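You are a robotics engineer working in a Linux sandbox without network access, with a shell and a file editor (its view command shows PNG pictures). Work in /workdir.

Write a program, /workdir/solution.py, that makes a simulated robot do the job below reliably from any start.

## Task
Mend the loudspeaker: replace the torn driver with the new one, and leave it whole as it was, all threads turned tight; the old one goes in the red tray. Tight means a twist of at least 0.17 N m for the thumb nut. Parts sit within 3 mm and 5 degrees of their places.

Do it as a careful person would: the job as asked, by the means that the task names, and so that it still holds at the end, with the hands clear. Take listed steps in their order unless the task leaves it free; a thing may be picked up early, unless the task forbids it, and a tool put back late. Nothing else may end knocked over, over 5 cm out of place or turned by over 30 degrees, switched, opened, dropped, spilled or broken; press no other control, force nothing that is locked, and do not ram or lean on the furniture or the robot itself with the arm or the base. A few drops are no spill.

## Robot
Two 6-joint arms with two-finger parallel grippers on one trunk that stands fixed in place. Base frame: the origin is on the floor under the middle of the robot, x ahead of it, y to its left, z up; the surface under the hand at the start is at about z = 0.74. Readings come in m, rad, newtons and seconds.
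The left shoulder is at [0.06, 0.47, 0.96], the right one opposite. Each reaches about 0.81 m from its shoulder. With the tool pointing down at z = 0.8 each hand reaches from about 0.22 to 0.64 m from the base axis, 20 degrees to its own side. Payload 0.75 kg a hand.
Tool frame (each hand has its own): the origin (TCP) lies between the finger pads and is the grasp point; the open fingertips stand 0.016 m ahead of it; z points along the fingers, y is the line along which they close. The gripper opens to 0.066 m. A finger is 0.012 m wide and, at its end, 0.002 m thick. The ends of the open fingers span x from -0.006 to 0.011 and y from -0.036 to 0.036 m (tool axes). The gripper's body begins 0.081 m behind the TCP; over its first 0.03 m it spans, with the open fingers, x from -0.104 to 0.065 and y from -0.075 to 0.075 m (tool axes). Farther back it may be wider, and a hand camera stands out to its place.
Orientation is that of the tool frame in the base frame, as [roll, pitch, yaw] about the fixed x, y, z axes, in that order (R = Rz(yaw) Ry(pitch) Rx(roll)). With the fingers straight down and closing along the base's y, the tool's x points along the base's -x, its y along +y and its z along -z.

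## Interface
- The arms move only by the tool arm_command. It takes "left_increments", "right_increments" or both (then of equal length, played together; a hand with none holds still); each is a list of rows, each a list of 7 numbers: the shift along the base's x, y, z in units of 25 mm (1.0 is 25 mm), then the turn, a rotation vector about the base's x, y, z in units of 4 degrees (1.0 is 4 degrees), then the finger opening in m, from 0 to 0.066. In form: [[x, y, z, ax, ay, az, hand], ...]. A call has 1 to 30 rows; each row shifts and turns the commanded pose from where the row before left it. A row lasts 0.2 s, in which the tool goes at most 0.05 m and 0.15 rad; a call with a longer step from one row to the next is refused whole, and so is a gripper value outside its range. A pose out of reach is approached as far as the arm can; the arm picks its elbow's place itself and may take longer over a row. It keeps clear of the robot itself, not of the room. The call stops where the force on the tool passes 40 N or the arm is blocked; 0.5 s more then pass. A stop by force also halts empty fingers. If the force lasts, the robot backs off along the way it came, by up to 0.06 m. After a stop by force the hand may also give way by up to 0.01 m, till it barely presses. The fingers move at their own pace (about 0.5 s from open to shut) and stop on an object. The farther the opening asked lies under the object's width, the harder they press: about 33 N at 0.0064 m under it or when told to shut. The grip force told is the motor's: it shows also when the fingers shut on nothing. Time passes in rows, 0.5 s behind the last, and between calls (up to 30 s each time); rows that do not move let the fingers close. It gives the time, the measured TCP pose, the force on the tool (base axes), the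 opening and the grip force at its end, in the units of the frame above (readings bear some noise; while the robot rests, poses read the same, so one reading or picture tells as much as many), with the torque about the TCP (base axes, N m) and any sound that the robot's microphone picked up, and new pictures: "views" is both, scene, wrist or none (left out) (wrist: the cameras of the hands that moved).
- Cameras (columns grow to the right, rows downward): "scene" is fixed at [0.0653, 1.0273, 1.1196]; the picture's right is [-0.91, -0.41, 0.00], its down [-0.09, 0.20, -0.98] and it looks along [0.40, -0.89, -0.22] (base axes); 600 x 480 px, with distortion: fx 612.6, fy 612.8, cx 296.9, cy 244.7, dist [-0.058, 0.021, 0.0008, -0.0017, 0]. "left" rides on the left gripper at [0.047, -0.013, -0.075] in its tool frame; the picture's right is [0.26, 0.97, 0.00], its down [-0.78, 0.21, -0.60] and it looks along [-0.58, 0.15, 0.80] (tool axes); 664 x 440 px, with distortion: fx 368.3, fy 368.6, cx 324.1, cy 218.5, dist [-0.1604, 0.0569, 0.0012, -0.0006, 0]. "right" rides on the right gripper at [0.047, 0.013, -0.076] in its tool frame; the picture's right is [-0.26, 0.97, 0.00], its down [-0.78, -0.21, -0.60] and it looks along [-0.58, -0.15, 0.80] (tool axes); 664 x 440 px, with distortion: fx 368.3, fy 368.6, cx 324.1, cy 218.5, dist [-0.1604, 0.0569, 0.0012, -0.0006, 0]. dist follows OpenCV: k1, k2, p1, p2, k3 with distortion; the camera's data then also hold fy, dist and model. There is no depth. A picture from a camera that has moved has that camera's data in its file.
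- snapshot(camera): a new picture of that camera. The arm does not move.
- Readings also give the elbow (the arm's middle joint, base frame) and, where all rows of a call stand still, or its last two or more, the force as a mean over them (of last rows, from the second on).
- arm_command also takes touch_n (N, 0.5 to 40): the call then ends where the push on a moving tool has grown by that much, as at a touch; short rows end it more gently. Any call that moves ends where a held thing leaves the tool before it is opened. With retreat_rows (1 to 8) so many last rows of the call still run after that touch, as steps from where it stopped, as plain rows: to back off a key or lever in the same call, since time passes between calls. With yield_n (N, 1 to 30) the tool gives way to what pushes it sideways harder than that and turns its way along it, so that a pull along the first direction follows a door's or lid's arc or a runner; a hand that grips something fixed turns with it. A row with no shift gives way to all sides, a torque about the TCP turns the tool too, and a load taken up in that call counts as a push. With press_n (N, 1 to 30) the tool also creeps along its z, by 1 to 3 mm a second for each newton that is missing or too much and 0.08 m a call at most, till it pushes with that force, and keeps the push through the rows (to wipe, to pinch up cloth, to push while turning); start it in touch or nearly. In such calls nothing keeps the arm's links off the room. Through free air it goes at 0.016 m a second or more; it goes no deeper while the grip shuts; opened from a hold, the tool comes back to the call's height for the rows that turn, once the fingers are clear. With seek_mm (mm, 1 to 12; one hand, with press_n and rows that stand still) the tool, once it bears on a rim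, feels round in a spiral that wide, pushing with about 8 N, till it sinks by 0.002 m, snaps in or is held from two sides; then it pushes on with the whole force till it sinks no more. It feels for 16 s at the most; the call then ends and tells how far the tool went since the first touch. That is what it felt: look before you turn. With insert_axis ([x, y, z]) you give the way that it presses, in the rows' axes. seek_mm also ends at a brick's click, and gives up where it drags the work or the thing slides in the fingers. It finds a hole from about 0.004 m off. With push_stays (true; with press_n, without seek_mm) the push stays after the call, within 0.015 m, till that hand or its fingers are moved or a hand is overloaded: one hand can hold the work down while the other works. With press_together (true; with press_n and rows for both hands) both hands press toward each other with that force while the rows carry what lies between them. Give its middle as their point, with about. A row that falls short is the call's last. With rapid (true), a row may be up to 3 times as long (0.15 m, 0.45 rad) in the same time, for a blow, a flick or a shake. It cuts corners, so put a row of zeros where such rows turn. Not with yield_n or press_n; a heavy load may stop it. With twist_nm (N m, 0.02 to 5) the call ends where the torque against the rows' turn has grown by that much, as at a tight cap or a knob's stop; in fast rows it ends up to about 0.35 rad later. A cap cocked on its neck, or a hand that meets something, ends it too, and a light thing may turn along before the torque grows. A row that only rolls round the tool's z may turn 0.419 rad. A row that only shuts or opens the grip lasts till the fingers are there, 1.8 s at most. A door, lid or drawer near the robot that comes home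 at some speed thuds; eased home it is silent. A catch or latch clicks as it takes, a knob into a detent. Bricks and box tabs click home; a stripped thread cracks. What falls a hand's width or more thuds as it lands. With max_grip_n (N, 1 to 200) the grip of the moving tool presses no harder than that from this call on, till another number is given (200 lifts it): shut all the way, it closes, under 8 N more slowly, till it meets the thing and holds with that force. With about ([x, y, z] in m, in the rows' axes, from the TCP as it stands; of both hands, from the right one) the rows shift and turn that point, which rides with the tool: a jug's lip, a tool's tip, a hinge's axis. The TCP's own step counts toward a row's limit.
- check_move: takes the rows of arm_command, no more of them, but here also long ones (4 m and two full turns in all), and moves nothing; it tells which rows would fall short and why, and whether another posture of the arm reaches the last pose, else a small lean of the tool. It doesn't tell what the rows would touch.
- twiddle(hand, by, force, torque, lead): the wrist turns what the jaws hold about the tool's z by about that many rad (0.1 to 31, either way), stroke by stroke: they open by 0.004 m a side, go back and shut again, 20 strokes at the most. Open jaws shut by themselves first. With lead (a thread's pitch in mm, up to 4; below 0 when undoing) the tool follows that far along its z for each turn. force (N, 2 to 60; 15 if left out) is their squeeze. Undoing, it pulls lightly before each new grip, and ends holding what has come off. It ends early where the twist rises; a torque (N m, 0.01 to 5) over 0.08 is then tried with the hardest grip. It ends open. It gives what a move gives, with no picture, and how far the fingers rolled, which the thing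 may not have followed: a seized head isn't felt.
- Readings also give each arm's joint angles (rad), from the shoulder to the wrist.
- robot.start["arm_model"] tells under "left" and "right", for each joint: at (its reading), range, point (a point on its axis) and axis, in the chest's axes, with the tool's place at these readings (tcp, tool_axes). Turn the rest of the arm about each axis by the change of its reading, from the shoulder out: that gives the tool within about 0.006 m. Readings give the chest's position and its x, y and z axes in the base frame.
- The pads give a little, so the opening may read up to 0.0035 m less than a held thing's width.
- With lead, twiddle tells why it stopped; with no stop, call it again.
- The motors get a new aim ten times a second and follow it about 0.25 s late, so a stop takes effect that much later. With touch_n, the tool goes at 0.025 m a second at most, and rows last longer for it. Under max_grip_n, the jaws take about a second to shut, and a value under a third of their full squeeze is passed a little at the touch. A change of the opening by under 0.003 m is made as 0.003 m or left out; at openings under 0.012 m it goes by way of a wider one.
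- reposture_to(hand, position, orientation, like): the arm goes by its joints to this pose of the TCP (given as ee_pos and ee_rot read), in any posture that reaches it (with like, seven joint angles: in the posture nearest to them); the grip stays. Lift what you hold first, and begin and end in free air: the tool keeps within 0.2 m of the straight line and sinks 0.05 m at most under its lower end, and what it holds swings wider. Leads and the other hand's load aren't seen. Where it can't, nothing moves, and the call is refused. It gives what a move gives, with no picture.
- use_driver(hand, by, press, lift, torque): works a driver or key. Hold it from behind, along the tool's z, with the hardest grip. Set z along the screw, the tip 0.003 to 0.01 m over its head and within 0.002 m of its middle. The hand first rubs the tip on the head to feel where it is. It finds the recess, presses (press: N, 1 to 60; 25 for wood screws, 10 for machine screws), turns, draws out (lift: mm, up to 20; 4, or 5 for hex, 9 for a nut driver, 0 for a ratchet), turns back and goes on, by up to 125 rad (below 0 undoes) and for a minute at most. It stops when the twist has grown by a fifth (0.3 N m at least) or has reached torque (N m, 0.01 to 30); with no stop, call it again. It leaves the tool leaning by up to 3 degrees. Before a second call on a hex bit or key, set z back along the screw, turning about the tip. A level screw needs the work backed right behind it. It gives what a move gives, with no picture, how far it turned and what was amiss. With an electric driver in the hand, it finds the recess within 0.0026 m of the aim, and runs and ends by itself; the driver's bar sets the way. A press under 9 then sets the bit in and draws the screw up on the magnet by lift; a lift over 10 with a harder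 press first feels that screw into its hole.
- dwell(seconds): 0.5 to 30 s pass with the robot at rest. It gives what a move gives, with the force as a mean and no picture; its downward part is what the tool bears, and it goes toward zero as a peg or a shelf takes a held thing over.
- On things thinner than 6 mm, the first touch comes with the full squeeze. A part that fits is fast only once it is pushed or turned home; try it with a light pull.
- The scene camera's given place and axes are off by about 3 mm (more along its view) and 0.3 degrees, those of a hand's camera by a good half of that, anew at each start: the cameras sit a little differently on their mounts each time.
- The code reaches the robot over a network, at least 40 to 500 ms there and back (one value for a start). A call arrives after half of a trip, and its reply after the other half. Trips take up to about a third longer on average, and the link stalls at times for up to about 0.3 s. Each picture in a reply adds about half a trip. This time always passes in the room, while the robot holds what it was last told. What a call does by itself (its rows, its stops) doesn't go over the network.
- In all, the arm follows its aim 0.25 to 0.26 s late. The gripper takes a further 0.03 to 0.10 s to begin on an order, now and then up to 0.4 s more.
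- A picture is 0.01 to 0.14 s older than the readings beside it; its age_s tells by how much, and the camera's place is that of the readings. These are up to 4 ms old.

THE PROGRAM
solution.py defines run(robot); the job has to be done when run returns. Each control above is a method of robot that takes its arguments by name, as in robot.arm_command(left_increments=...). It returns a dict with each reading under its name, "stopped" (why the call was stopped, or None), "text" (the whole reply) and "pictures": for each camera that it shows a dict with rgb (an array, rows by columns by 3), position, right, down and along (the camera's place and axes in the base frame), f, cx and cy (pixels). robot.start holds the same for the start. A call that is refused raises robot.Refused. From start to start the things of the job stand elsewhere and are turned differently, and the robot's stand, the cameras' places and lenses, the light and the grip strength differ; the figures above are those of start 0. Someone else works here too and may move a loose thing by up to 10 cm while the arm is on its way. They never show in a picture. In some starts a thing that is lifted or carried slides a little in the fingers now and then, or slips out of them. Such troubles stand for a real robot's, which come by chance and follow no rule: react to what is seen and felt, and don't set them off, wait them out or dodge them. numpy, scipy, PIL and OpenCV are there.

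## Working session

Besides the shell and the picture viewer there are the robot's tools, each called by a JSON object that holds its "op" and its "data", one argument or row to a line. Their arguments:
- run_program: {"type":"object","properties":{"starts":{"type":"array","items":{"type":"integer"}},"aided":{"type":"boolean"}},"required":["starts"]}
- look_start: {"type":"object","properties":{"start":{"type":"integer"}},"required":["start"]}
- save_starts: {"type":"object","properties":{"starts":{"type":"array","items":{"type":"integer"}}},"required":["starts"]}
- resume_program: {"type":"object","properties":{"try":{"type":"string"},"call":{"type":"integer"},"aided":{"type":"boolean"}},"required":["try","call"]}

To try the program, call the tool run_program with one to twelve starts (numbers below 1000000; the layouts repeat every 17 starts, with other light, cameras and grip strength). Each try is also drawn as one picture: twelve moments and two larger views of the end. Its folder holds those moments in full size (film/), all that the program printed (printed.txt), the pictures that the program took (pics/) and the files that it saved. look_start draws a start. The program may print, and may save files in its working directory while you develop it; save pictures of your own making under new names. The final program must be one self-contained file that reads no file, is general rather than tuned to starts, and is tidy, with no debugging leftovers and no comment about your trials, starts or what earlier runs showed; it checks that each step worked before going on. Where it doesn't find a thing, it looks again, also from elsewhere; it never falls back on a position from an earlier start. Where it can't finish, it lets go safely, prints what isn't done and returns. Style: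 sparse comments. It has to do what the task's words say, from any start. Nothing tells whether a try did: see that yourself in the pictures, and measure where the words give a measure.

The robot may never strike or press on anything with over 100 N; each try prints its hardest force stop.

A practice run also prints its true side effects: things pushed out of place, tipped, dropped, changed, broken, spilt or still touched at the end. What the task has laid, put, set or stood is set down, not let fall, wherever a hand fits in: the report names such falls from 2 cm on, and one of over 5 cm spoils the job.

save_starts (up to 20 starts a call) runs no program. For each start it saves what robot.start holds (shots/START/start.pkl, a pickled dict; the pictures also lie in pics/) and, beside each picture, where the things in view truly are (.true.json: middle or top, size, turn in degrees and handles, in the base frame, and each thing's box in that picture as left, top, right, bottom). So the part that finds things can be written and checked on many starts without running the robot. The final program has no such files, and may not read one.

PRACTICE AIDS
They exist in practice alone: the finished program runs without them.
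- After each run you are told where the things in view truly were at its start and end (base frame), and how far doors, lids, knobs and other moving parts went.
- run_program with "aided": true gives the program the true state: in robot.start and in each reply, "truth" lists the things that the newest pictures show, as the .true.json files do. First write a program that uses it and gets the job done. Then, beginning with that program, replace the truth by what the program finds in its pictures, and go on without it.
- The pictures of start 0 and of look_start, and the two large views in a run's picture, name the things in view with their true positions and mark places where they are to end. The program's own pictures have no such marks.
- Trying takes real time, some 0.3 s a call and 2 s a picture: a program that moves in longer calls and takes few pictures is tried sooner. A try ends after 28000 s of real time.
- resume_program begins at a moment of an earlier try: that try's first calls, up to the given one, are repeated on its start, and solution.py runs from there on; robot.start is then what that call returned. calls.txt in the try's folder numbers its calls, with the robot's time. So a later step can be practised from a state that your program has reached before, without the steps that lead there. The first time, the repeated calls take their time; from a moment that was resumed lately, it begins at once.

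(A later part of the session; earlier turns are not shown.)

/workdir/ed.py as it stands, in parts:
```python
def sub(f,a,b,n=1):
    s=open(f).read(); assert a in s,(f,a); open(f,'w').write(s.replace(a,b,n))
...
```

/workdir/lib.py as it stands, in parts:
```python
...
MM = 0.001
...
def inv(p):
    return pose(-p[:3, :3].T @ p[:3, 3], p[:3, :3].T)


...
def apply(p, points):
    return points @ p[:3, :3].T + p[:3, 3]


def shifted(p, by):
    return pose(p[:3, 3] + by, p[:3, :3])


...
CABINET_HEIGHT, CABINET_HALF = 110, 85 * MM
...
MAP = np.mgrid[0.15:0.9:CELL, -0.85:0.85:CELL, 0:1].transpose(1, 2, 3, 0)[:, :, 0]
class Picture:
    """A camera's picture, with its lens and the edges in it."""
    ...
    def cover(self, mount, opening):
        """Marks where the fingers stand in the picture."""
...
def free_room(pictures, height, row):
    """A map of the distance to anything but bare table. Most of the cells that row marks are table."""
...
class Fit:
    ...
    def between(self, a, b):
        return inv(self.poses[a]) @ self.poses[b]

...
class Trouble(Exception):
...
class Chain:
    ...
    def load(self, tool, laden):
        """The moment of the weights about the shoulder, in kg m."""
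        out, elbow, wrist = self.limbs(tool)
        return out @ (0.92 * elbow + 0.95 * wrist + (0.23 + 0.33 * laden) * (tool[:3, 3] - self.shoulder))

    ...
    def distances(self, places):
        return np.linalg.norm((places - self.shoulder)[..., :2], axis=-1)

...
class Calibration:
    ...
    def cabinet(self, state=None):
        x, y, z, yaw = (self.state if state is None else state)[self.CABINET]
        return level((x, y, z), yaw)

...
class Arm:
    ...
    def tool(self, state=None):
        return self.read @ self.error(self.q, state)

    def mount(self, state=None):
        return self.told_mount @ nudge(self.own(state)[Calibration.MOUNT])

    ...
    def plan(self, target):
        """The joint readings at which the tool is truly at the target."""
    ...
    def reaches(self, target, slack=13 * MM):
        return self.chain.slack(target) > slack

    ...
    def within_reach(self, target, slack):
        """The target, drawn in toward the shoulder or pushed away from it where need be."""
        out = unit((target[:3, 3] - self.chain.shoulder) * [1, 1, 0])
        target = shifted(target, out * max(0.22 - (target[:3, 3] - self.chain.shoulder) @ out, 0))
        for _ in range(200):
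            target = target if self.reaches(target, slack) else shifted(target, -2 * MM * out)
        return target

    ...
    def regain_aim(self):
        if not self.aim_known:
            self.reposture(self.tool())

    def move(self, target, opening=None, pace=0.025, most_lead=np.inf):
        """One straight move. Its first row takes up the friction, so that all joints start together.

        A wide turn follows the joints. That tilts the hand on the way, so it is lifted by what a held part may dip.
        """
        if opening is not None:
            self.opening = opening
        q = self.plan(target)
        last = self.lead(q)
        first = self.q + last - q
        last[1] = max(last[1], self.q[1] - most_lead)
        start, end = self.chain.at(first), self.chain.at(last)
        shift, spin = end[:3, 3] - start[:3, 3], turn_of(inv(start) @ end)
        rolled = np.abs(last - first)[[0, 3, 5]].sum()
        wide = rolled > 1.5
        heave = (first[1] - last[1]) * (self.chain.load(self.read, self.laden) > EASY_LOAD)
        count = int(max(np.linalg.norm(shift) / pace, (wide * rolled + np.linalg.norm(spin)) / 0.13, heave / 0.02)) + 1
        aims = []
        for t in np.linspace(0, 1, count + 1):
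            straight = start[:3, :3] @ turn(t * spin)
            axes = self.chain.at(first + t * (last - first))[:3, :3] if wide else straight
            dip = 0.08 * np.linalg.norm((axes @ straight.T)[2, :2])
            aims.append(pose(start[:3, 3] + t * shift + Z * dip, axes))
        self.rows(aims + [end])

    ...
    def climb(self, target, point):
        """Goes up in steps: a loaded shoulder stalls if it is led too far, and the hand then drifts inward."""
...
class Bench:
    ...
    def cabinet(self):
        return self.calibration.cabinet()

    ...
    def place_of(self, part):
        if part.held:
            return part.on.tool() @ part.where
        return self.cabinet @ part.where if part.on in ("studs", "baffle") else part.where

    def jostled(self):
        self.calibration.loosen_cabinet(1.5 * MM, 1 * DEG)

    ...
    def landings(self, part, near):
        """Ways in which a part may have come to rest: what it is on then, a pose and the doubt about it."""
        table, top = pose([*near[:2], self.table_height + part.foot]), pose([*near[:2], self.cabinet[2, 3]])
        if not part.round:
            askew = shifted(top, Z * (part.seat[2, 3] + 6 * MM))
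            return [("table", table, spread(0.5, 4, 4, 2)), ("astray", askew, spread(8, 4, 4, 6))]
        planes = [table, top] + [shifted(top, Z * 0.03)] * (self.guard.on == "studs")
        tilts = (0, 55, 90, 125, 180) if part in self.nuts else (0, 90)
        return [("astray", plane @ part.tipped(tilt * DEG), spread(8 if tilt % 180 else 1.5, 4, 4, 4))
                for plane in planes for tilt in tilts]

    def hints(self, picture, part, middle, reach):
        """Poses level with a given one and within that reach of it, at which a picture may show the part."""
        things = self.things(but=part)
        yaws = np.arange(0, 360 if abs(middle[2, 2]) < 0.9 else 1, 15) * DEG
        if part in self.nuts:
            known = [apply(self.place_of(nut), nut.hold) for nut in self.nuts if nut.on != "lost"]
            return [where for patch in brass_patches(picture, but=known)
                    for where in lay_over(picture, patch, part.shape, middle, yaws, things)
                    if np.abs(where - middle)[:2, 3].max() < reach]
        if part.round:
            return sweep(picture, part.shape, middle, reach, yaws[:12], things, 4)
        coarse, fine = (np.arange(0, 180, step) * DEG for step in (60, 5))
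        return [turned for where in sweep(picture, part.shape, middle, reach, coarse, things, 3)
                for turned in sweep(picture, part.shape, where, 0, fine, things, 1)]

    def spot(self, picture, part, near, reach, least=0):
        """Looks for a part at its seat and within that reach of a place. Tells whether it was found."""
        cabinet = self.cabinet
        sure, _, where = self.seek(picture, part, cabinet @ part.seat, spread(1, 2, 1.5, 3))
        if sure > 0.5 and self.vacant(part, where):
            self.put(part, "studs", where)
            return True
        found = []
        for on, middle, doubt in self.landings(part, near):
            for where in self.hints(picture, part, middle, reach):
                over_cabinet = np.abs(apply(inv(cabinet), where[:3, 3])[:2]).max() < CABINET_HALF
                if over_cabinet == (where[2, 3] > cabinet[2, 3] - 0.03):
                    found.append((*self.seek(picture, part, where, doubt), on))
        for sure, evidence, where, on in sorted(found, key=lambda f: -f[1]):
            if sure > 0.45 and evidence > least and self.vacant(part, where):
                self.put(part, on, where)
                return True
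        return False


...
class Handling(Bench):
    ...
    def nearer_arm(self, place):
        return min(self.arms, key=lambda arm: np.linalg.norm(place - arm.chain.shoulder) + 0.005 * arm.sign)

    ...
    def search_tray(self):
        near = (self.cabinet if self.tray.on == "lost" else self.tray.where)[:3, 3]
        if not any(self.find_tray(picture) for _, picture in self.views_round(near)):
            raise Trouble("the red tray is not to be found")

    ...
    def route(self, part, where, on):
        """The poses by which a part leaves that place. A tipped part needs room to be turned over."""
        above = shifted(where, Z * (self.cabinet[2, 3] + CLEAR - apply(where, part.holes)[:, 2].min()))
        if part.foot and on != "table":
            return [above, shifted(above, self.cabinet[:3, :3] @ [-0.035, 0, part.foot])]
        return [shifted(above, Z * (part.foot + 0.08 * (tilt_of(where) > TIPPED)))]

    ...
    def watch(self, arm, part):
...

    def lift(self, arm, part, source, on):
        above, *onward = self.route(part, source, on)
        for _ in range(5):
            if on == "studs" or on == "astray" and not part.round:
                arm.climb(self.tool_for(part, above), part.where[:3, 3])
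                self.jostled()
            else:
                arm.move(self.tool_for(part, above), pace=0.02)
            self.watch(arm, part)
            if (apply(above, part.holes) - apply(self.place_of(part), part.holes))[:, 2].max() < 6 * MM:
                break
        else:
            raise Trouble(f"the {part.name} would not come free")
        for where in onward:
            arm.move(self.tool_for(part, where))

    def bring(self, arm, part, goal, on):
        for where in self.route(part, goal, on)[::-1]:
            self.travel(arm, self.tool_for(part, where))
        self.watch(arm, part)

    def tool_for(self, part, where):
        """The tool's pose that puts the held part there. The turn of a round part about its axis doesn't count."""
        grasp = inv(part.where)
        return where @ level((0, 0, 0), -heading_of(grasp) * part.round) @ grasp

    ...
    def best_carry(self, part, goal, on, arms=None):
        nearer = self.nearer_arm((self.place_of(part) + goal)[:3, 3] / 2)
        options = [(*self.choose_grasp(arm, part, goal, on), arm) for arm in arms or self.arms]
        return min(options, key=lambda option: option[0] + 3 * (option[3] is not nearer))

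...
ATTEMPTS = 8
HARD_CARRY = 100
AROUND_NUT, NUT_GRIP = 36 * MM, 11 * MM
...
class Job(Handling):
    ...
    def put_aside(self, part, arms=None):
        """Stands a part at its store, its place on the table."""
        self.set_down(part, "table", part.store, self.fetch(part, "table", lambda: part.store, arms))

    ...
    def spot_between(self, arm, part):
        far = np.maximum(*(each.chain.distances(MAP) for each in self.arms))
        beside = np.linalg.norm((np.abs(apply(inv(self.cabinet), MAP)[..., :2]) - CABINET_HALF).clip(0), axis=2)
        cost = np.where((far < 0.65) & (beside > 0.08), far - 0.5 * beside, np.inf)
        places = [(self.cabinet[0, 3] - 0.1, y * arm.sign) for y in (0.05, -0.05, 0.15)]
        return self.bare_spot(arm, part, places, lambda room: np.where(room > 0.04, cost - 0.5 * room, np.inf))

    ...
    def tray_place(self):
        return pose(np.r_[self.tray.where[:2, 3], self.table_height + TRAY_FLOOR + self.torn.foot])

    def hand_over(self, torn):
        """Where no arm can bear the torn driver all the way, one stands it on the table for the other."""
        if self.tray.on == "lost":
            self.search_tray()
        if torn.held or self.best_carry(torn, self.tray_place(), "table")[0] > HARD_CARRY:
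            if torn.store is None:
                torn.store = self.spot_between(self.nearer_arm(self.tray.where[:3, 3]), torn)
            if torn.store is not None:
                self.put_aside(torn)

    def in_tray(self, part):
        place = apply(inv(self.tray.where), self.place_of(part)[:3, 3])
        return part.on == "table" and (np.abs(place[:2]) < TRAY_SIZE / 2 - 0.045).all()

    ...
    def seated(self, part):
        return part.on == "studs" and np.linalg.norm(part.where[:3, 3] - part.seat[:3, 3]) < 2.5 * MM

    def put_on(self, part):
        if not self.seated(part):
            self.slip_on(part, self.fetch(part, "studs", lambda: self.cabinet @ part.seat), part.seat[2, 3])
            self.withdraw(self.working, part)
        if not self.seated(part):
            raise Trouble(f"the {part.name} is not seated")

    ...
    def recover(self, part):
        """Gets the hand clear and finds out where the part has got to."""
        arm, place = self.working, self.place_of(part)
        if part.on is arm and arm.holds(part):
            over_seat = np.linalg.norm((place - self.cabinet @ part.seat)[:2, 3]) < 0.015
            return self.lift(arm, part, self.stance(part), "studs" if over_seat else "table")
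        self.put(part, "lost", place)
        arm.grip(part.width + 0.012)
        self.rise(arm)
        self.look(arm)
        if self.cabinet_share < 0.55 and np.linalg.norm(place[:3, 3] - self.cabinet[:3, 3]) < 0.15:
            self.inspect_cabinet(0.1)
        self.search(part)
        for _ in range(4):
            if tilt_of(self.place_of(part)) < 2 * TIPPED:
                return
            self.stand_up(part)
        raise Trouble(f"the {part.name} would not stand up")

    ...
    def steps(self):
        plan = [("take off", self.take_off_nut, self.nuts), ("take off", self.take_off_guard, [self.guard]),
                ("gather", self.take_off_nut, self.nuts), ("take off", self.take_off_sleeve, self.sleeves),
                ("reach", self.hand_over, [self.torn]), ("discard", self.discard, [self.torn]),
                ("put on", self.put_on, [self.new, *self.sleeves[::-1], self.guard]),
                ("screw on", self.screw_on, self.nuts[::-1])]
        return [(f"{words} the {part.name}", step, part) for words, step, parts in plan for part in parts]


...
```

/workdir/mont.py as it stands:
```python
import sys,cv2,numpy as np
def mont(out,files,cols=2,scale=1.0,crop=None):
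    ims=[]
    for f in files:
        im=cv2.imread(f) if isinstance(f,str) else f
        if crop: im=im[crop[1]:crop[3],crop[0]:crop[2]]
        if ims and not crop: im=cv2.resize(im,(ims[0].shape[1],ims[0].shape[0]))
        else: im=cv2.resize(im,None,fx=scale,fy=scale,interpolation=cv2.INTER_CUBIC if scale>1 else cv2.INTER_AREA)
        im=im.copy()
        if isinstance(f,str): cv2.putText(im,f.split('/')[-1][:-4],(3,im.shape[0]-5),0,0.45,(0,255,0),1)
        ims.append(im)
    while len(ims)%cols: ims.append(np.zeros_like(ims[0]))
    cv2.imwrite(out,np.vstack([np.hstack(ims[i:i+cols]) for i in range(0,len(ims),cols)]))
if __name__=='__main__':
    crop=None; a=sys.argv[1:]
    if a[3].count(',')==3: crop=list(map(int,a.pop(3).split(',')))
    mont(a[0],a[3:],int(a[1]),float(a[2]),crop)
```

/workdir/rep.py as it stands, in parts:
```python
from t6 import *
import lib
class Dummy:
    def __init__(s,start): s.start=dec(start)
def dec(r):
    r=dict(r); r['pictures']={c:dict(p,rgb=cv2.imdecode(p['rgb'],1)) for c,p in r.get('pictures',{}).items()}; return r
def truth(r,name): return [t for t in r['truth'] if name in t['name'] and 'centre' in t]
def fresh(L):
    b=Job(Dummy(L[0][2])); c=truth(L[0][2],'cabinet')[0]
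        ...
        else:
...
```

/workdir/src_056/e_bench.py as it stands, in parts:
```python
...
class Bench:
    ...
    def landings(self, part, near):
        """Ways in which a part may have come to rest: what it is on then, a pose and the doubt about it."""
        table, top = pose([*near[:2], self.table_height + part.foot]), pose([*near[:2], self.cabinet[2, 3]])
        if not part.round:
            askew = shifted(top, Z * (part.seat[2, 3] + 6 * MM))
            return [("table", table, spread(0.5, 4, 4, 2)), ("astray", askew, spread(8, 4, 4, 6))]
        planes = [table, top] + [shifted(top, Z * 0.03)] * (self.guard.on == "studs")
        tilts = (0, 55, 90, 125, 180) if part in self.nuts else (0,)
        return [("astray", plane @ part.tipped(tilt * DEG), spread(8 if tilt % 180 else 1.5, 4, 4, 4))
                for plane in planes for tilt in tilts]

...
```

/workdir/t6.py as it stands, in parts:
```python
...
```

```bash
cd /workdir && python3 - <<'EOF'
from ed import *
sub(E,"else (0, 90)","else (0,)")
old=open('src_056/e_bench.py').read()
i=old.index("    def hints("); j=old.index("    def spot(")
between(E,"    def hints(","    def spot(",old[i:j])

sub(D,"""        if opening is not None:
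            self.opening = opening
        q = self.plan(target)
""","""        if not self.reaches(target, -5 * MM):
            raise Trouble(f"the {self.side} arm cannot reach that far")
        if opening is not None:
            self.opening = opening
        q = self.plan(target)
""")

between(J,"    def lift(self, arm, part, source, on):","    def bring(",'''    def lift(self, arm, part, source, on):
        above, *onward = self.route(part, source, on)

        def missing():
            return (apply(above, part.holes) - apply(self.place_of(part), part.holes))[:, 2].max()

        for _ in range(5):
            target = self.tool_for(part, above)
            if not arm.reaches(target, 0):
                target = arm.within_reach(shifted(arm.tool(), Z * missing()), 5 * MM)
            if on == "studs" or on == "astray" and not part.round:
                arm.climb(target, part.where[:3, 3])
                self.jostled()
            else:
                arm.move(target, pace=0.02)
            self.watch(arm, part)
            if missing() < 6 * MM:
                break
        else:
            raise Trouble(f"the {part.name} would not come free")
        for where in onward:
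            arm.move(arm.within_reach(self.tool_for(part, where), 5 * MM))

''')
sub(J,"HARD_CARRY = 100","HARD_CARRY = 88")
between(J,"    def hand_over(self, torn):","    def in_tray(",'''    def hand_over(self, driver, goal, on):
        """Where no arm can bear a driver all the way, one stands it on the table for the other."""
        if driver.held or self.best_carry(driver, goal, on)[0] > HARD_CARRY:
            if driver.store is None:
                driver.store = self.spot_between(self.nearer_arm(goal[:3, 3]), driver)
            if driver.store is not None:
                self.put_aside(driver)

    def bring_near_tray(self, torn):
        if self.tray.on == "lost":
            self.search_tray()
        self.hand_over(torn, self.tray_place(), "table")

''')
sub(J,'''    def put_on(self, part):
        if not self.seated(part):
''','''    def put_on(self, part):
        if part is self.new and part.on == "table":
            self.hand_over(part, self.cabinet @ part.seat, "studs")
        if not self.seated(part):
''')
sub(J,'("reach", self.hand_over, [self.torn])','("reach", self.bring_near_tray, [self.torn])')
sub(J,'''            over_seat = np.linalg.norm((place - self.cabinet @ part.seat)[:2, 3]) < 0.015
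''','''            over_seat = np.linalg.norm((place - self.cabinet @ part.seat)[:2, 3]) < 0.015
            arm.regain_aim()
''')
EOF
python3 build.py && python3 -m pyflakes lib.py; grep -n "CHECKPOINT" runs/057_start101/log.txt runs/058_start101/log.txt runs/057_start83/log.txt | cut -c1-100; cat v/sol_all.py
```

```text
runs/057_start101/log.txt:116:=== CHECKPOINT 0 at call 60, wall 483 {'reposture_to': 25, 'arm_comman
runs/057_start101/log.txt:284:=== CHECKPOINT 1 at call 154, wall 1083 {'reposture_to': 27, 'arm_comm
runs/057_start101/log.txt:328:=== CHECKPOINT 2 at call 176, wall 1171 {'reposture_to': 29, 'arm_comm
runs/057_start101/log.txt:332:=== CHECKPOINT 3 at call 176, wall 1171 {'reposture_to': 29, 'arm_comm
runs/057_start101/log.txt:336:=== CHECKPOINT 4 at call 176, wall 1171 {'reposture_to': 29, 'arm_comm
runs/057_start101/log.txt:376:=== CHECKPOINT 5 at call 194, wall 1241 {'reposture_to': 29, 'arm_comm
runs/057_start101/log.txt:469:=== CHECKPOINT 6 at call 236, wall 1397 {'reposture_to': 29, 'arm_comm
runs/057_start101/log.txt:478:=== CHECKPOINT 7 at call 236, wall 1398 {'reposture_to': 29, 'arm_comm
runs/057_start101/log.txt:566:=== CHECKPOINT 8 at call 278, wall 1564 {'reposture_to': 35, 'arm_comm
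runs/058_start101/log.txt:51:=== CHECKPOINT 6 at call 217, wall 67 {'arm_command': 57, 'snapshot': 7
runs/058_start101/log.txt:60:=== CHECKPOINT 7 at call 217, wall 68 {'arm_command': 57, 'snapshot': 7
runs/058_start101/log.txt:128:=== CHECKPOINT 8 at call 248, wall 179 {'arm_command': 141, 'snapshot'
runs/057_start83/log.txt:124:=== CHECKPOINT 0 at call 62, wall 449 {'reposture_to': 24, 'arm_command
runs/057_start83/log.txt:267:=== CHECKPOINT 1 at call 146, wall 1021 {'reposture_to': 31, 'arm_comma
runs/057_start83/log.txt:318:=== CHECKPOINT 2 at call 171, wall 1105 {'reposture_to': 37, 'arm_comma
runs/057_start83/log.txt:322:=== CHECKPOINT 3 at call 171, wall 1105 {'reposture_to': 37, 'arm_comma
runs/057_start83/log.txt:326:=== CHECKPOINT 4 at call 171, wall 1105 {'reposture_to': 37, 'arm_comma
runs/057_start83/log.txt:372:=== CHECKPOINT 5 at call 192, wall 1165 {'reposture_to': 38, 'arm_comma
runs/057_start83/log.txt:417:=== CHECKPOINT 6 at call 213, wall 1225 {'reposture_to': 44, 'arm_comma
runs/057_start83/log.txt:426:=== CHECKPOINT 7 at call 213, wall 1226 {'reposture_to': 44, 'arm_comma
runs/057_start83/log.txt:490:=== CHECKPOINT 8 at call 242, wall 1318 {'reposture_to': 53, 'arm_comma
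runs/057_start83/log.txt:564:=== CHECKPOINT 9 at call 280, wall 1431 {'reposture_to': 57, 'arm_comma
import sys; sys.path.insert(0,'/workdir')
from harness import *
def run(robot): go(*begin(robot))
python3.13: No module named pyflakes
```

```bash
cd /workdir && cp v/harness_resume_057.py solution.py && cat solution.py
```

```text
import sys; sys.path.insert(0,'/workdir')
from harness import *
def run(robot):
    lib.ATTEMPTS=4
    rec,b=resume(robot,'057_start101/ck_5.pkl')
    lib.Job.stand_clear=lambda s: None
    go(rec,b,6,9)
```

{"op": "resume_program", "data": {
  "try": "057_start101",
  "call": 194,
  "aided": true
}}

```text
start 101: the program ran to its end; ended at 647 s after 121 calls; force stops 0; side effects: none; picture: runs/059_start101/film.png
truly, at the start (base frame, m): new driver middle [0.436, -0.113, 0.774], turned -38.0 degrees; spacer sleeve middle [0.46, 0.167, 0.865], turned -90.0 degrees; spacer sleeve middle [0.46, 0.033, 0.865], turned -90.0 degrees; speaker guard middle [0.46, 0.1, 0.885], turned -90.0 degrees; thumb nut middle [0.46, 0.167, 0.888], turned -90.0 degrees; thumb nut middle [0.46, 0.033, 0.888], turned -90.0 degrees; torn driver middle [0.46, 0.1, 0.836], turned -90.0 degrees; red tray top [0.422, 0.39, 0.745], turned -72.0 degrees; loudspeaker cabinet middle [0.46, 0.1, 0.816], turned -90.0 degrees; red tray middle [0.422, 0.39, 0.754], turned -72.0 degrees; teal t-shirt middle [0.69, -0.491, 0.767], its own corners (two of the hem, then the upper outer ends) [[0.713, -0.541, 0.748], [0.684, -0.487, 0.747], [0.752, -0.458, 0.746], [0.575, -0.534, 0.746]], the middle of its top edge [0.655, -0.445, 0.747], 22% lying open
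truly, at the end (base frame, m): new driver middle [0.464, 0.099, 0.836], turned -90.0 degrees; spacer sleeve middle [0.503, 0.167, 0.861], turned -95.0 degrees; spacer sleeve middle [0.534, 0.134, 0.861], turned -78.0 degrees; speaker guard middle [0.463, 0.621, 0.749], turned -75.0 degrees; thumb nut middle [0.417, 0.165, 0.857], turned 92.0 degrees; thumb nut middle [0.395, 0.128, 0.857], turned -170.0 degrees; torn driver middle [0.423, 0.389, 0.779], turned -74.0 degrees; loudspeaker cabinet middle [0.465, 0.098, 0.816], turned -90.0 degrees; red tray middle [0.422, 0.39, 0.754], turned -72.0 degrees; fittings tray middle [0.425, 0.0, 0.578], turned -90.0 degrees; valve tray middle [0.425, 0.295, 0.579], turned -90.0 degrees
truly, parts that move: beech bench leaf turns from 0 (shut) to 90 (open) degrees: -0 at the start, -0 to -0 on the way, -0 at the end
DONE
```

```bash
cd /workdir && sed -n '/===== 9/,$p' runs/059_start101/log.txt | cut -c1-230 | grep -v "corr\|sink from" | head -150
```

```text
===== 9 put_on new driver
--- grasp new driver right cost 122 lean 48 rel 40 heading 92 gap 20.0 slack 169 load 0.91 0.5s
  #247 t549 repo l n1 d[0 0 0] r0  -> [355.  388.5 942.2] F[ 3.  -0.9 -0.5] T[-0.07, -0.08, 0.04] w66.0 g0
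  #248 t552 arm_ l n11 d[ -63.6 -275.7   72.7] r42  -> [ 289.5  114.8 1014.9] F[-1.6  1.7 -1. ] T[-0.05, -0.03, -0.03] w66.0 g0
      miss [0.6 1.4 1. ] [ 0.1 -0.1 -0.2] dq [-727.  315. -657.    4.  344.   -5.] lag [  1.  -2. -20.   1.   6.   6.] slack 108 load 0.62
  look #249 l 2.3s cab 0.72/333 jump [ 0.08 -0.11 -0.04 |   0.03   0.72  -0.48] ln:0.69/65 rn:0.76/57
  #250 t555 arm_ l n5 d[  4.7 -87.3  -1.1] r6  -> [ 293.9   26.5 1013.1] F[-2.8  4.2 -1.4] T[-0.08, 0.01, 0.02] w66.0 g0
      miss [0.7 1.5 1. ] [-0.1  0.   0.4] dq [ -91.  295. -454.   -5.  141.   16.] lag [  1.  -2. -22.  -3.   7.   2.] slack 43 load 0.78
  look #251 l 2.1s cab 0.70/242 jump [ 0.09 -0.03 -0.06 |  -0.39   0.83  -0.31] ln:0.70/85 rn:0.73/79 ls:0.75/10 rs:0.70/48
--- grasp new driver right cost 6 lean 4 rel 10 heading 62 gap 20.0 slack 94 load 1.00 0.1s
  #252 t558 repo l n1 d[0 0 0] r0  -> [ 264.9  401.8 1018.5] F[ 2.5 -1.   0.2] T[-0.01, -0.02, 0.03] w66.0 g0
  #253 t558 repo r n1 d[0 0 0] r0  -> [ 268.7 -399.4 1020.8] F[-0.3  0.3 -0.1] T[0.0, 0.0, 0.05] w66.0 g0
  #254 t562 arm_ r n12 d[172.6 289.3 -45.8] r45  -> [ 440.2 -112.1  967.4] F[-4.  -3.3 -1.2] T[0.06, -0.08, 0.06] w36.0 g0
      miss [ 0.9 -1.4  2.8] [-0.   0.  -0.1] dq [  425.  1014. -1078.    18.     3.  -363.] lag [ -0.  -2. -30.   3.  15.  -4.] slack 56 load 0.80
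  look #255 r 4.0s cab 0.68/129 jump [-0.06 -1.57  0.15 |   4.47   3.39  -3.22] rs:0.62/37 nd:0.72/509
  #256 t564 arm_ r n6 d[  -1.3    2.2 -141. ] r2  -> [ 439.8 -110.7  833.3] F[ 0.5 -0.2  0.6] T[-0.04, 0.07, -0.04] w36.0 g0
      miss [ 1.3  0.8 -0.1] [-0.1 -0.1 -0.1] dq [   8.  115.  260.  -15. -391.   12.] lag [ 5. -4. -5. -7. -5.  9.] slack 94 load 0.82
  look #257 r 2.3s cab 0.63/72 jump [ 0.10 -1.03  0.18 |  -4.58   2.52   1.49] nd:0.71/848
  #258 t566 arm_ r n1 d[-3.1  3.2 -0. ] r0  -> [ 436.9 -107.2  831.6] F[0.7 0.7 0.7] T[-0.01, 0.09, 0.01] w36.0 g0
  #259 t568 arm_ r n4 d[  0.2   1.  -24.5] r1  -> [ 438.1 -105.9  808.5] F[0.4 0.4 0.5] T[-0.05, 0.06, -0.01] w32.0 g0
      miss [-0.2  0.2  0.7] [ 0.   0.  -0.4] dq [  5.  35.  21. -14. -69.   2.] lag [ 5. -7. -1. -5. -2.  9.] slack 98 load 0.82
  #260 t569 arm_ r n1 d[-0.9 -0.8 -4.3] r0  -> [ 436.5 -107.5  802.1] F[-1.8 -1.3  0.5] T[0.06, -0.06, 0.0] w32.0 g0
    sink True [-0.   0.2 -1.4]
  #261 t570 arm_ r n3 d[3.2 0.5 5.9] r1  -> [ 436.4 -107.5  802.1] F[-1.2 -1.   0.1] T[0.01, -0.07, -0.03] w20.3 g33
  #262 t573 arm_ r n11 d[ -0.5  -2.5 183.5] r2  -> [ 438.2 -106.9  964.9] F[ 0.3  1.4 -6.5] T[0.11, -0.05, 0.0] w20.3 g34
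      miss [-1.  -0.3  2.7] [-0.1  0.  -0.1] dq [  -0. -168. -270.   -1.  440.    8.] lag [  0. -49. -23.  -4.   9.   5.] slack 59 load 0.97
  look #263 r 2.6s cab 0.72/18 jump [-0.00 -0.00  0.00 |   0.00  -0.00  -0.00] nd:0.66/923 
      held new driver [ 0.64  3.73 10.40 |   2.03  -0.12  15.33] in cab [-0.34  0.20 51.96 | -27.94 -211.55 103.89]
  #264 t576 arm_ r n6 d[-109.3   65.    -6.7] r6  -> [328.8 -42.3 964.5] F[ 3.4  5.4 -3. ] T[-0.08, 0.05, 0.03] w20.3 g34
      miss [ 0.4 -1.2  3.2] [ 0.3  0.  -0.4] dq [253. -84. 143. -22. -69. 356.] lag [ -2. -40. -19.   0.   8.   6.] slack 79 load 0.92
  look #265 r 2.4s cab 0.55/48 jump [-0.03 -0.06  0.07 |   0.05   0.25   0.26] ls:0.68/35 rs:0.58/37 nd:0.63/924 
      held new driver [ 0.61  3.62 10.35 |   2.02  -0.12  15.31] in cab [-0.08 -0.21 46.18 | -136.79 -148.24 103.10]
  #266 t579 arm_ r n7 d[   1.3    2.2 -163.6] r2  -> [329.5 -43.  820. ] F[ 0.1  1.  -2.8] T[-0.08, 0.02, 0.03] w20.3 g33
      miss [0.3 0.5 0.7] [-0.2  0.1  0.6] dq [  -6.  162.  231.    7. -395.    8.] lag [  0.  -8. -13.  -1.   3.  -1.] slack 117 load 0.95
  #267 t580 arm_ r n4 d[ 2.5  5.9 -9.7] r1  -> [330.2 -42.1 805.6] F[-2.4 -2.8 -3.6] T[-0.03, 0.09, 0.0] w20.3 g33
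      miss [0.9 0.8 2.2] [-0.  -0.   0.2] dq [  0.  29.   0.  -2. -28.  -6.] lag [  3.  -9. -27.  -3.   4.  -3.] slack 117 load 0.96
  #268 t581 arm_ r n1 d[-0.6 -1.  -4.1] r0  -> [330.6 -41.7 802.6] F[-0.7 -1.4 -2.2] T[-0.03, 0.07, -0.01] w20.3 g33
  #269 t582 arm_ r n1 d[-0.6 -1.  -4.1] r0  -> [330.6 -41.5 801.4] F[-2.8 -4.5  1.7] T[-0.14, -0.15, -0.04] w20.3 g33
  #270 t583 arm_ r n1 d[-2.6 -0.8 -4. ] r1  -> [330.7 -41.3 801.4] F[-2.2 -4.   4.9] T[-0.23, -0.21, 0.0] w20.3 g33
  #271 t584 arm_ r n1 d[-1.8 -1.5 -4. ] r1  -> [330.8 -40.9 801. ] F[-2.4 -5.1 10.5] T[-0.12, -0.3, 0.0] w20.4 g34
    sink False [-1.5 -1.4 -0.3]
  #272 t586 arm_ r n3 d[ 4.9  1.2 10.9] r1  -> [331.1 -40.1 801.2] F[ 0.  0. -0.] T[-0.02, 0.02, -0.01] w32.2 g0
  #273 t588 arm_ r n6 d[ 2.   2.5 50.8] r1  -> [331.3 -40.  839.5] F[-0.2  0.5 -2.3] T[0.06, -0.08, 0.01] w32.2 g0
      miss [-0.2 -0.2  1.4] [ 0.   0.  -0.1] dq [  1. -63. -27.  -1.  91.   1.] lag [ -1. -37. -16.   1.   7.   0.] slack 108 load 0.79
  look #274 r 2.4s cab 0.62/188 jump [-0.10 -0.40  0.09 |  -0.85   0.38   0.42] rn:0.42/3 nd:0.70/818
  #275 t591 arm_ r n8 d[-1.1 -3.3 84.7] r1  -> [331.8 -41.1 925.1] F[ 0.6  0.2 -1.9] T[0.06, -0.03, 0.01] w32.2 g0
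      miss [1.  0.3 0.6] [0.  0.1 0.1] dq [  -2. -105. -120.    2.  225.    2.] lag [  1. -30. -24.  -3.   9.   3.] slack 88 load 0.77
--- grasp new driver left cost 92 lean 24 rel -40 heading 5 gap 20.0 slack 47 load 1.11 0.2s
--- grasp new driver right cost 119 lean 48 rel 40 heading 85 gap 20.0 slack 234 load 0.81 0.5s
  #276 t594 repo r n1 d[0 0 0] r0  -> [ 277.3 -400.8 1016.9] F[1.7 1.  0.6] T[0.03, -0.1, 0.0] w32.2 g0
  #277 t594 repo l n1 d[0 0 0] r0  -> [ 263.2  402.2 1017.5] F[-0.3 -0.6 -0.1] T[0.02, -0.01, 0.01] w66.0 g0
  #278 t600 arm_ l n27 d[  66.8 -445.5  -44.6] r33  -> [330.5 -42.2 967.3] F[-2.1  6.4 -1.6] T[-0.08, 0.0, -0.09] w36.0 g0
      miss [0.3 0.5 0.4] [-0.  -0.2 -0.1] dq [ -905.  1277. -1507.  -405.   120. -1274.] lag [ -1. -11.  -9.  -3.  -3.  -3.] slack 15 load 0.90
  look #279 l 2.2s cab 0.66/365 jump [ 0.16 -0.03 -0.18 |   0.48  -0.36  -0.72] ln:0.73/59 rn:0.71/66 nd:0.76/52
  #280 t603 arm_ l n6 d[   0.4    0.9 -135.9] r1  -> [330.8 -39.4 836.2] F[0.1 0.7 0.9] T[0.08, 0.04, 0.02] w36.0 g0
      miss [ 1.3 -0.5  0.5] [0.2 0.1 0.1] dq [   2.   52.  345.  -28. -370. -162.] lag [ -3.   4. -21.  -6.   9.  -1.] slack 47 load 0.91
  look #281 l 2.5s cab 0.60/185 jump [ 0.06 -0.13  0.16 |   0.42   1.13  -0.57] nd:0.72/770
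  #282 t605 arm_ l n1 d[2.2 0.5 1. ] r1  -> [333.  -38.2 833.6] F[-1.1  2.9  0.7] T[-0.11, 0.02, -0.01] w36.0 g0
  #283 t606 arm_ l n5 d[  3.   -5.1 -25.9] r1  -> [332.6 -42.6 807.7] F[-1.1  4.4  1. ] T[0.09, 0.02, 0.04] w32.0 g0
      miss [-0.4  1.8 -0.8] [0.1 0.2 0.3] dq [  0.  49.  -7.   3. -45. -14.] lag [  3.  -2. -22.  -3.   1.  -5.] slack 46 load 0.92
  #284 t607 arm_ l n1 d[ 1.2  1.5 -4. ] r1  -> [333.9 -42.8 804.4] F[-0.8  1.9  1.3] T[0.09, 0.06, 0.04] w32.0 g0
  #285 t608 arm_ l n1 d[-0.6  2.4 -4. ] r1  -> [334.4 -40.4 800. ] F[-1.7  2.6  0.9] T[-0.06, 0.05, -0.01] w32.0 g0
    sink True [-1.2  0.7 -1.5]
  #286 t609 arm_ l n1 d[-2.1  0.3 -0.9] r1  -> [332.9 -40.2 799.1] F[-1.2  3.6 -0.2] T[-0.04, -0.07, -0.03] w32.0 g0
  #287 t611 arm_ l n3 d[-0.4 -1.9  6.6] r1  -> [332.7 -40.  798.6] F[ 0.3 -0.5  0.3] T[-0.04, -0.05, -0.01] w20.3 g33
  #288 t614 arm_ l n11 d[ -2.9   3.5 192.5] r3  -> [328.7 -40.4 970.6] F[ 0.2 -1.9 -5.5] T[-0.05, -0.08, 0.0] w20.3 g33
      miss [ 2.1  2.7 -3.2] [0.4 0.5 0.4] dq [  -3. -143. -313.   47.  407.  190.] lag [  3. -31. -56.  -4.  21.   8.] slack 17 load 1.09
  look #289 l 2.5s cab 0.66/64 jump [-0.21  0.05 -0.06 |  -0.07  -0.97  -1.03] ln:0.75/58 rn:0.74/30 nd:0.60/920 
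      held new driver [-7.98 22.95 -38.85 |   2.96   0.03  14.46] in cab [-0.23  0.08 45.29 | -135.42 -144.91 109.73]
  #290 t620 arm_ l n26 d[ 98.5 146.4 -17. ] r46  -> [427.6 107.4 962.4] F[ 3.1 -3.5 -5.4] T[0.04, 0.03, -0.01] w20.3 g33
      miss [ 2.4 -0.4  4.5] [ 0.4 -0.3  0.1] dq [ 429. -480.  840.  354. -655. 1181.] lag [ -2. -36. -23.  -5.   6.  -4.] slack 126 load 0.85
  #291 t622 arm_ l n4 d[ 38.8  -3.4 -57.9] r1  -> [462.7 109.2 916. ] F[-3.   2.2 -4. ] T[0.07, 0.1, 0.02] w20.3 g33
      miss [ 3.6 -2.3  3. ] [ 0.2 -0.6 -0. ] dq [ 55. 128. -43.  19. -82.  60.] lag [ -4.  -5. -34.  -4.  -4.  -6.] slack 118 load 0.92
  look #292 l 2.7s cab 0.70/95 jump [-0.12  0.03 -0.03 |   0.46   0.38   0.45] nd:0.60/918 
      held new driver [-8.02 22.95 -38.90 |   2.95   0.02  14.48] in cab [ 0.41  0.53  0.11 |  -1.64   3.63  55.03]
  #293 t624 arm_ l n1 d[ 1.5 -3.4 22.5] r3  -> [464.4 105.9 918.3] F[ 0.7 -1.3 -6.3] T[0.06, 0.05, 0.02] w20.3 g32
  #294 t625 arm_ l n1 d[ -0.6   0.5 -23.8] r2  -> [466.4 103.8 919.1] F[ 0.4 -0.8 -3.3] T[0.06, 0.1, 0.03] w20.3 g33
  #295 t626 arm_ l n1 d[-1.5  1.4 -4. ] r1  -> [464.4 104.8 913.6] F[-0.8  0.2 -2.6] T[-0.01, -0.07, -0.01] w20.3 g33
  #296 t627 arm_ l n1 d[-0.2  0.1 -3.4] r0  -> [464.2 106.1 908.8] F[-2.3  2.9 -4.1] T[-0.08, -0.02, 0.0] w20.3 g33
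    sink True [ 0.  -0.6 -4.5]
  look #297 l 2.6s cab 0.71/111 jump [-0.14 -0.05  0.00 |   0.29  -0.25   0.28] ls:0.73/6 nd:0.60/920 
      held new driver [-8.03 22.96 -38.92 |   2.96   0.02  14.47] in cab [ 0.67  0.35 -0.19 |  -0.28   0.75  47.70]
  #298 t628 arm_ l n1 d[ 2.  -1.9  1.2] r1  -> [463.7 104.4 908.8] F[-2.6  2.  -3.2] T[0.08, 0.03, 0.0] w20.3 g33
  #299 t630 arm_ l n1 d[0.8 0.8 0. ] r0  -> [465.5 104.4 909.2] F[-0.6  0.4 -3.6] T[0.06, 0.06, 0.04] w20.3 g33
  #300 t630 arm_ l n1 d[-1.1  1.  -0.7] r0  -> [464.7 105.  908.7] F[-2.1  2.7 -4.1] T[-0.03, -0.06, 0.01] w20.3 g32
  #301 t631 arm_ l n1 d[-0.3  0.2 -4.8] r0  -> [465.2 105.8 906.3] F[-1.2  1.2 -3.9] T[0.04, 0.04, 0.01] w20.3 g33
  #302 t632 arm_ l n1 d[-0.2  0.2 -4.1] r0  -> [464.3 105.5 902. ] F[-2.2  1.3 -3.8] T[-0.02, 0.0, 0.02] w20.3 g33
  #303 t633 arm_ l n1 d[-0.1  0.1 -2. ] r0  -> [464.7 106.  900.6] F[-0.3  1.8 -2.9] T[0.04, 0.09, -0.01] w20.3 g33
  #304 t634 arm_ l n1 d[-0.1  0.1 -2. ] r0  -> [465.2 105.8 898.5] F[-1.2  1.6 -2.9] T[-0.09, 0.0, 0.0] w20.3 g33
    sink True [-0.8 -0.6  6. ]
  look #305 l 2.9s cab 0.71/161 jump [ 0.01 -0.18  0.17 |   0.30  -0.16   0.03] ls:0.70/35 rs:0.56/3 nd:0.60/906 
      held new driver [-8.03 22.96 -38.93 |   2.96   0.02  14.47] in cab [ 1.14  0.97  0.05 |   0.58   0.76  37.48]
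  #306 t637 arm_ l n5 d[ -2.6   1.3 -35.6] r1  -> [463.1 106.6 866.7] F[ 1.1 -1.  -2.5] T[0.1, 0.03, 0.02] w20.3 g33
      miss [2.6 0.  1.7] [ 0.1 -0.1 -0.1] dq [   1.   28.   74.    5. -124.    1.] lag [ -2.  -3. -19.  -2.   1.  -2.] slack 130 load 0.93
  #307 t638 arm_ l n1 d[-0.5  0.4 -4. ] r0  -> [463.4 106.8 863.8] F[ 2.2 -1.2 -1.8] T[0.09, 0.08, 0.0] w20.3 g34
  #308 t639 arm_ l n1 d[-0.3  0.3 -2.4] r0  -> [463.2 106.6 862.1] F[ 1.1 -1.5  0. ] T[-0.02, -0.03, -0.03] w20.3 g33
  #309 t640 arm_ l n1 d[-0.3  0.2 -2. ] r0  -> [463.3 106.7 861.6] F[0.3 0.6 2. ] T[0.09, -0.15, 0.0] w20.3 g33
  #310 t641 arm_ l n1 d[-0.3  0.2 -2. ] r0  -> [463.4 106.7 861.6] F[-1.3  3.   4.8] T[0.09, 0.08, 0.01] w20.3 g33
  #311 t642 arm_ l n1 d[-0.3  0.2 -2. ] r0  -> [463.5 106.7 861.5] F[-3.8  4.5  7. ] T[-0.15, -0.04, -0.03] w20.3 g33
    sink False [ 0.9 -1.3 -0.7]
  #312 t643 arm_ l n3 d[ 1.3  0.8 11.4] r1  -> [462.5 106.5 860.4] F[ 2.4 -2.  -0.3] T[-0.02, -0.01, -0.03] w32.2 g0
  #313 t645 arm_ l n7 d[-1.  -0.9 67.9] r1  -> [461.4 107.5 917.4] F[ 1.2 -0.7 -1.7] T[-0.06, -0.08, -0.02] w32.2 g0
      miss [ 1.6 -0.2  0.6] [-0.  -0.1 -0.2] dq [ -0. -82. -69.   2. 154.   2.] lag [  0. -30. -22.   5.   4.   7.] slack 118 load 0.74
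  look #314 l 2.4s cab 0.69/272 jump [ 0.03 -0.01  0.02 |  -0.37  -0.19  -0.01] ls:0.73/102 rs:0.72/75 nd:0.72/697
  #315 t647 arm_ l n3 d[-0.3  0.2 10.4] r0  -> [461.2 107.7 928.6] F[ 0.1 -0.6 -1.7] T[-0.05, -0.1, 0.02] w32.2 g0
      miss [ 0.3 -0.  -2.5] [-0.   0.1  0. ] dq [  0. -14. -16.   1.  29.   2.] lag [  0. -29. -20.   5.  -1.   6.] slack 115 load 0.73
     TRUTH new driver [0.464, 0.099, 0.836] -90.0 0
     TRUTH torn driver [0.423, 0.389, 0.779] -74.0 0
     TRUTH loudspeaker cabinet [0.465, 0.098, 0.816] -90.0 0
=== CHECKPOINT 9 at call 315, wall 376 {'arm_command': 287, 'snapshot': 50, 'reposture_to': 18}
PRINT DONE
```

View /workdir/runs/059_start101/film.png

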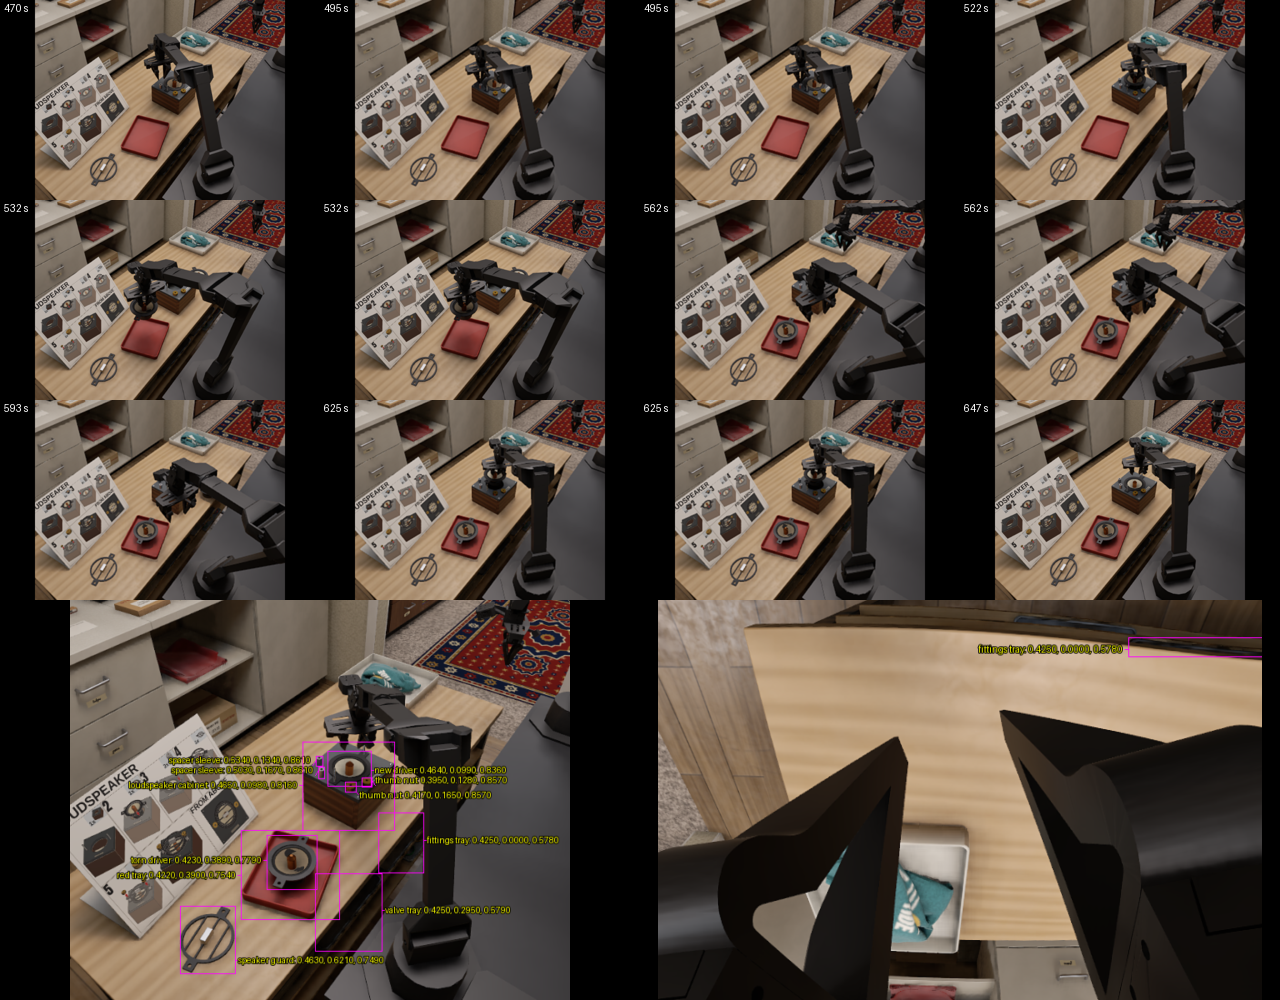

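```bash
cd /workdir && sed -n '/^def free_room/,/^def /p' src/c_vision.py | head -50; grep -n "^MAP" -A2 src/c_vision.py; cat replay.py | head -60; cat rr.py | head -40
```

```text
def free_room(pictures, height, row):
    """A map of the distance to anything but bare table. Most of the cells that row marks are table."""
    bare = np.zeros(MAP.shape[:2], np.uint8)
    for picture in pictures:
        smooth = cv2.GaussianBlur(np.log(picture.soft), (0, 0), 1.8)
        slope = np.hypot(*(cv2.Sobel(smooth, cv2.CV_32F, i, 1 - i, scale=1 / 8) for i in (1, 0))).max(2)
        values, shown = picture.unrolled(np.dstack([smooth, cv2.dilate(slope, np.ones((3, 3), np.uint8))]), height)
        plain = shown & (values[..., 3] < 0.035)
        if (plain & row).sum() > 50:
            off = values[..., :3] - np.median(values[plain & row, :3], axis=0)
            bare |= plain & (np.abs(off.mean(2)) < 0.22) & (np.ptp(off, axis=2) < 0.14)
    return cv2.distanceTransform(cv2.medianBlur(bare, 3), cv2.DIST_L2, 5) * CELL


class Fit:
    """Poses of cameras and things, fitted together to the edges in pictures and to what was known before."""

    EDGE_SIGMA = 1.5

    def __init__(self):
        self.poses, self.shapes, self.links, self.views = {}, {}, [], []
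        self.covariance = None
        self.support = {}

    def add(self, name, where, covariance=None, shape=None, on=None):
        self.poses[name] = where if on is None else self.poses[on] @ where
        if shape is not None:
            self.shapes[name] = shape
        if covariance is not None:
            self.link(on, name, where, covariance)

    def link(self, on, name, where, covariance):
        self.links.append((on, name, inv(where), np.linalg.inv(covariance)))

    def view(self, picture, camera, names):
        self.views.append((picture, camera, list(names)))

    def between(self, a, b):
        return inv(self.poses[a]) @ self.poses[b]

    def columns(self, name):
        at = 6 * list(self.poses).index(name)
        return slice(at, at + 6)

    def relative_slopes(self, a, b):
        slopes = np.zeros((6, 6 * len(self.poses)))
        slopes[:, self.columns(b)] = np.eye(6)
        if a is not None:
            slopes[:, self.columns(a)] = -adjoint(self.between(b, a))
        return slopes
6:MAP = np.mgrid[0.15:0.9:CELL, -0.85:0.85:CELL, 0:1].transpose(1, 2, 3, 0)[:, :, 0]
7-
8-
# replays a recorded run through the present code; collects the looks
import sys,os; sys.path.insert(0,'/workdir')
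from rep import load,dec
class Replay:
    class Refused(Exception): pass
    def __init__(s,f): s.L=load(f); s.start=dec(s.L[0][2]); s.i=0
    def __getattr__(s,name):
        def call(**k):
            s.i+=1
            if s.i>=len(s.L): raise EOFError
            assert s.L[s.i][0]==name,(s.i,name,s.L[s.i][0]); return dec(s.L[s.i][2])
        return call
import pickle,numpy as np
np.set_printoptions(precision=1,suppress=True,linewidth=150)
def load(run):
    h=open(f'/workdir/runs/{run}/rec.pkl','rb'); recs=[]
    while True:
        try: recs.append(pickle.load(h))
        except Exception: return recs
```

```bash
cd /workdir && cat > t70.py <<'EOF'
import sys,pickle,time,types; sys.path.insert(0,'/workdir')
from lib import *
from rep import load,dec
def pics(run,ns,side,off=0):
    L=load(f'runs/{run}/rec.pkl'); return [Picture(dec(L[n-off][2])['pictures'][side]) for n in ns]
n,b=pickle.load(open('runs/059_start101/ck_8.pkl','rb'))
P=pics('059_start101',[249,251],'left',194)
arm=b.arms[0]
for p in P:
    p.camera=p.told; p.cover(arm.mount(),0.066)
away=np.abs(MAP-b.cabinet[:3,3]); row=(away[...,0]<0.1)&(away[...,1]<0.6)
far=np.maximum(*(e.chain.distances(MAP) for e in b.arms))
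beside=np.linalg.norm((np.abs(apply(inv(b.cabinet),MAP)[...,:2])-CABINET_HALF).clip(0),axis=2)
print(b.cabinet[:3,3])
for k in 1,2:
    room=free_room(P[:k],b.table_height,row)
    for w in .5,.3,.2,.1:
        c=np.where((far<.65)&(beside>.08)&(room>.04),far-w*beside-w*room,np.inf); i=c.argmin()
        print(k,w,MAP.reshape(-1,3)[i].round(3),c.min(),room.ravel()[i],beside.ravel()[i],far.ravel()[i])
img=cv2.resize((room/0.1*255).clip(0,255).astype(np.uint8)[::-1,::-1],None,fx=3,fy=3,interpolation=0)
cv2.imwrite('v/room.png',img); cv2.imwrite('v/p251.png',cv2.imread('runs/059_start101/ov/0251.jpg'))
EOF
python3 t70.py && python3 mont.py v/m.png 2 0.8 v/room.png v/p251.png
```

```text
[0.47  0.098 0.85 ]
1 0.5 [ 0.15 -0.85  0.  ] inf 0.0 0.8943768169197475 1.3230278672514386
1 0.3 [ 0.15 -0.85  0.  ] inf 0.0 0.8943768169197475 1.3230278672514386
1 0.2 [ 0.15 -0.85  0.  ] inf 0.0 0.8943768169197475 1.3230278672514386
1 0.1 [ 0.15 -0.85  0.  ] inf 0.0 0.8943768169197475 1.3230278672514386
2 0.5 [ 0.33 -0.05  0.  ] 0.5217314368142313 0.044999998 0.08315740709027257 0.5858101393907921
2 0.3 [ 0.33 -0.05  0.  ] 0.547362916913533 0.044999998 0.08315740709027257 0.5858101393907921
2 0.2 [ 0.33 -0.05  0.  ] 0.5601786583601678 0.044999998 0.08315740709027257 0.5858101393907921
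2 0.1 [ 0.33 -0.05  0.  ] 0.5729943988754799 0.044999998 0.08315740709027257 0.5858101393907921
```

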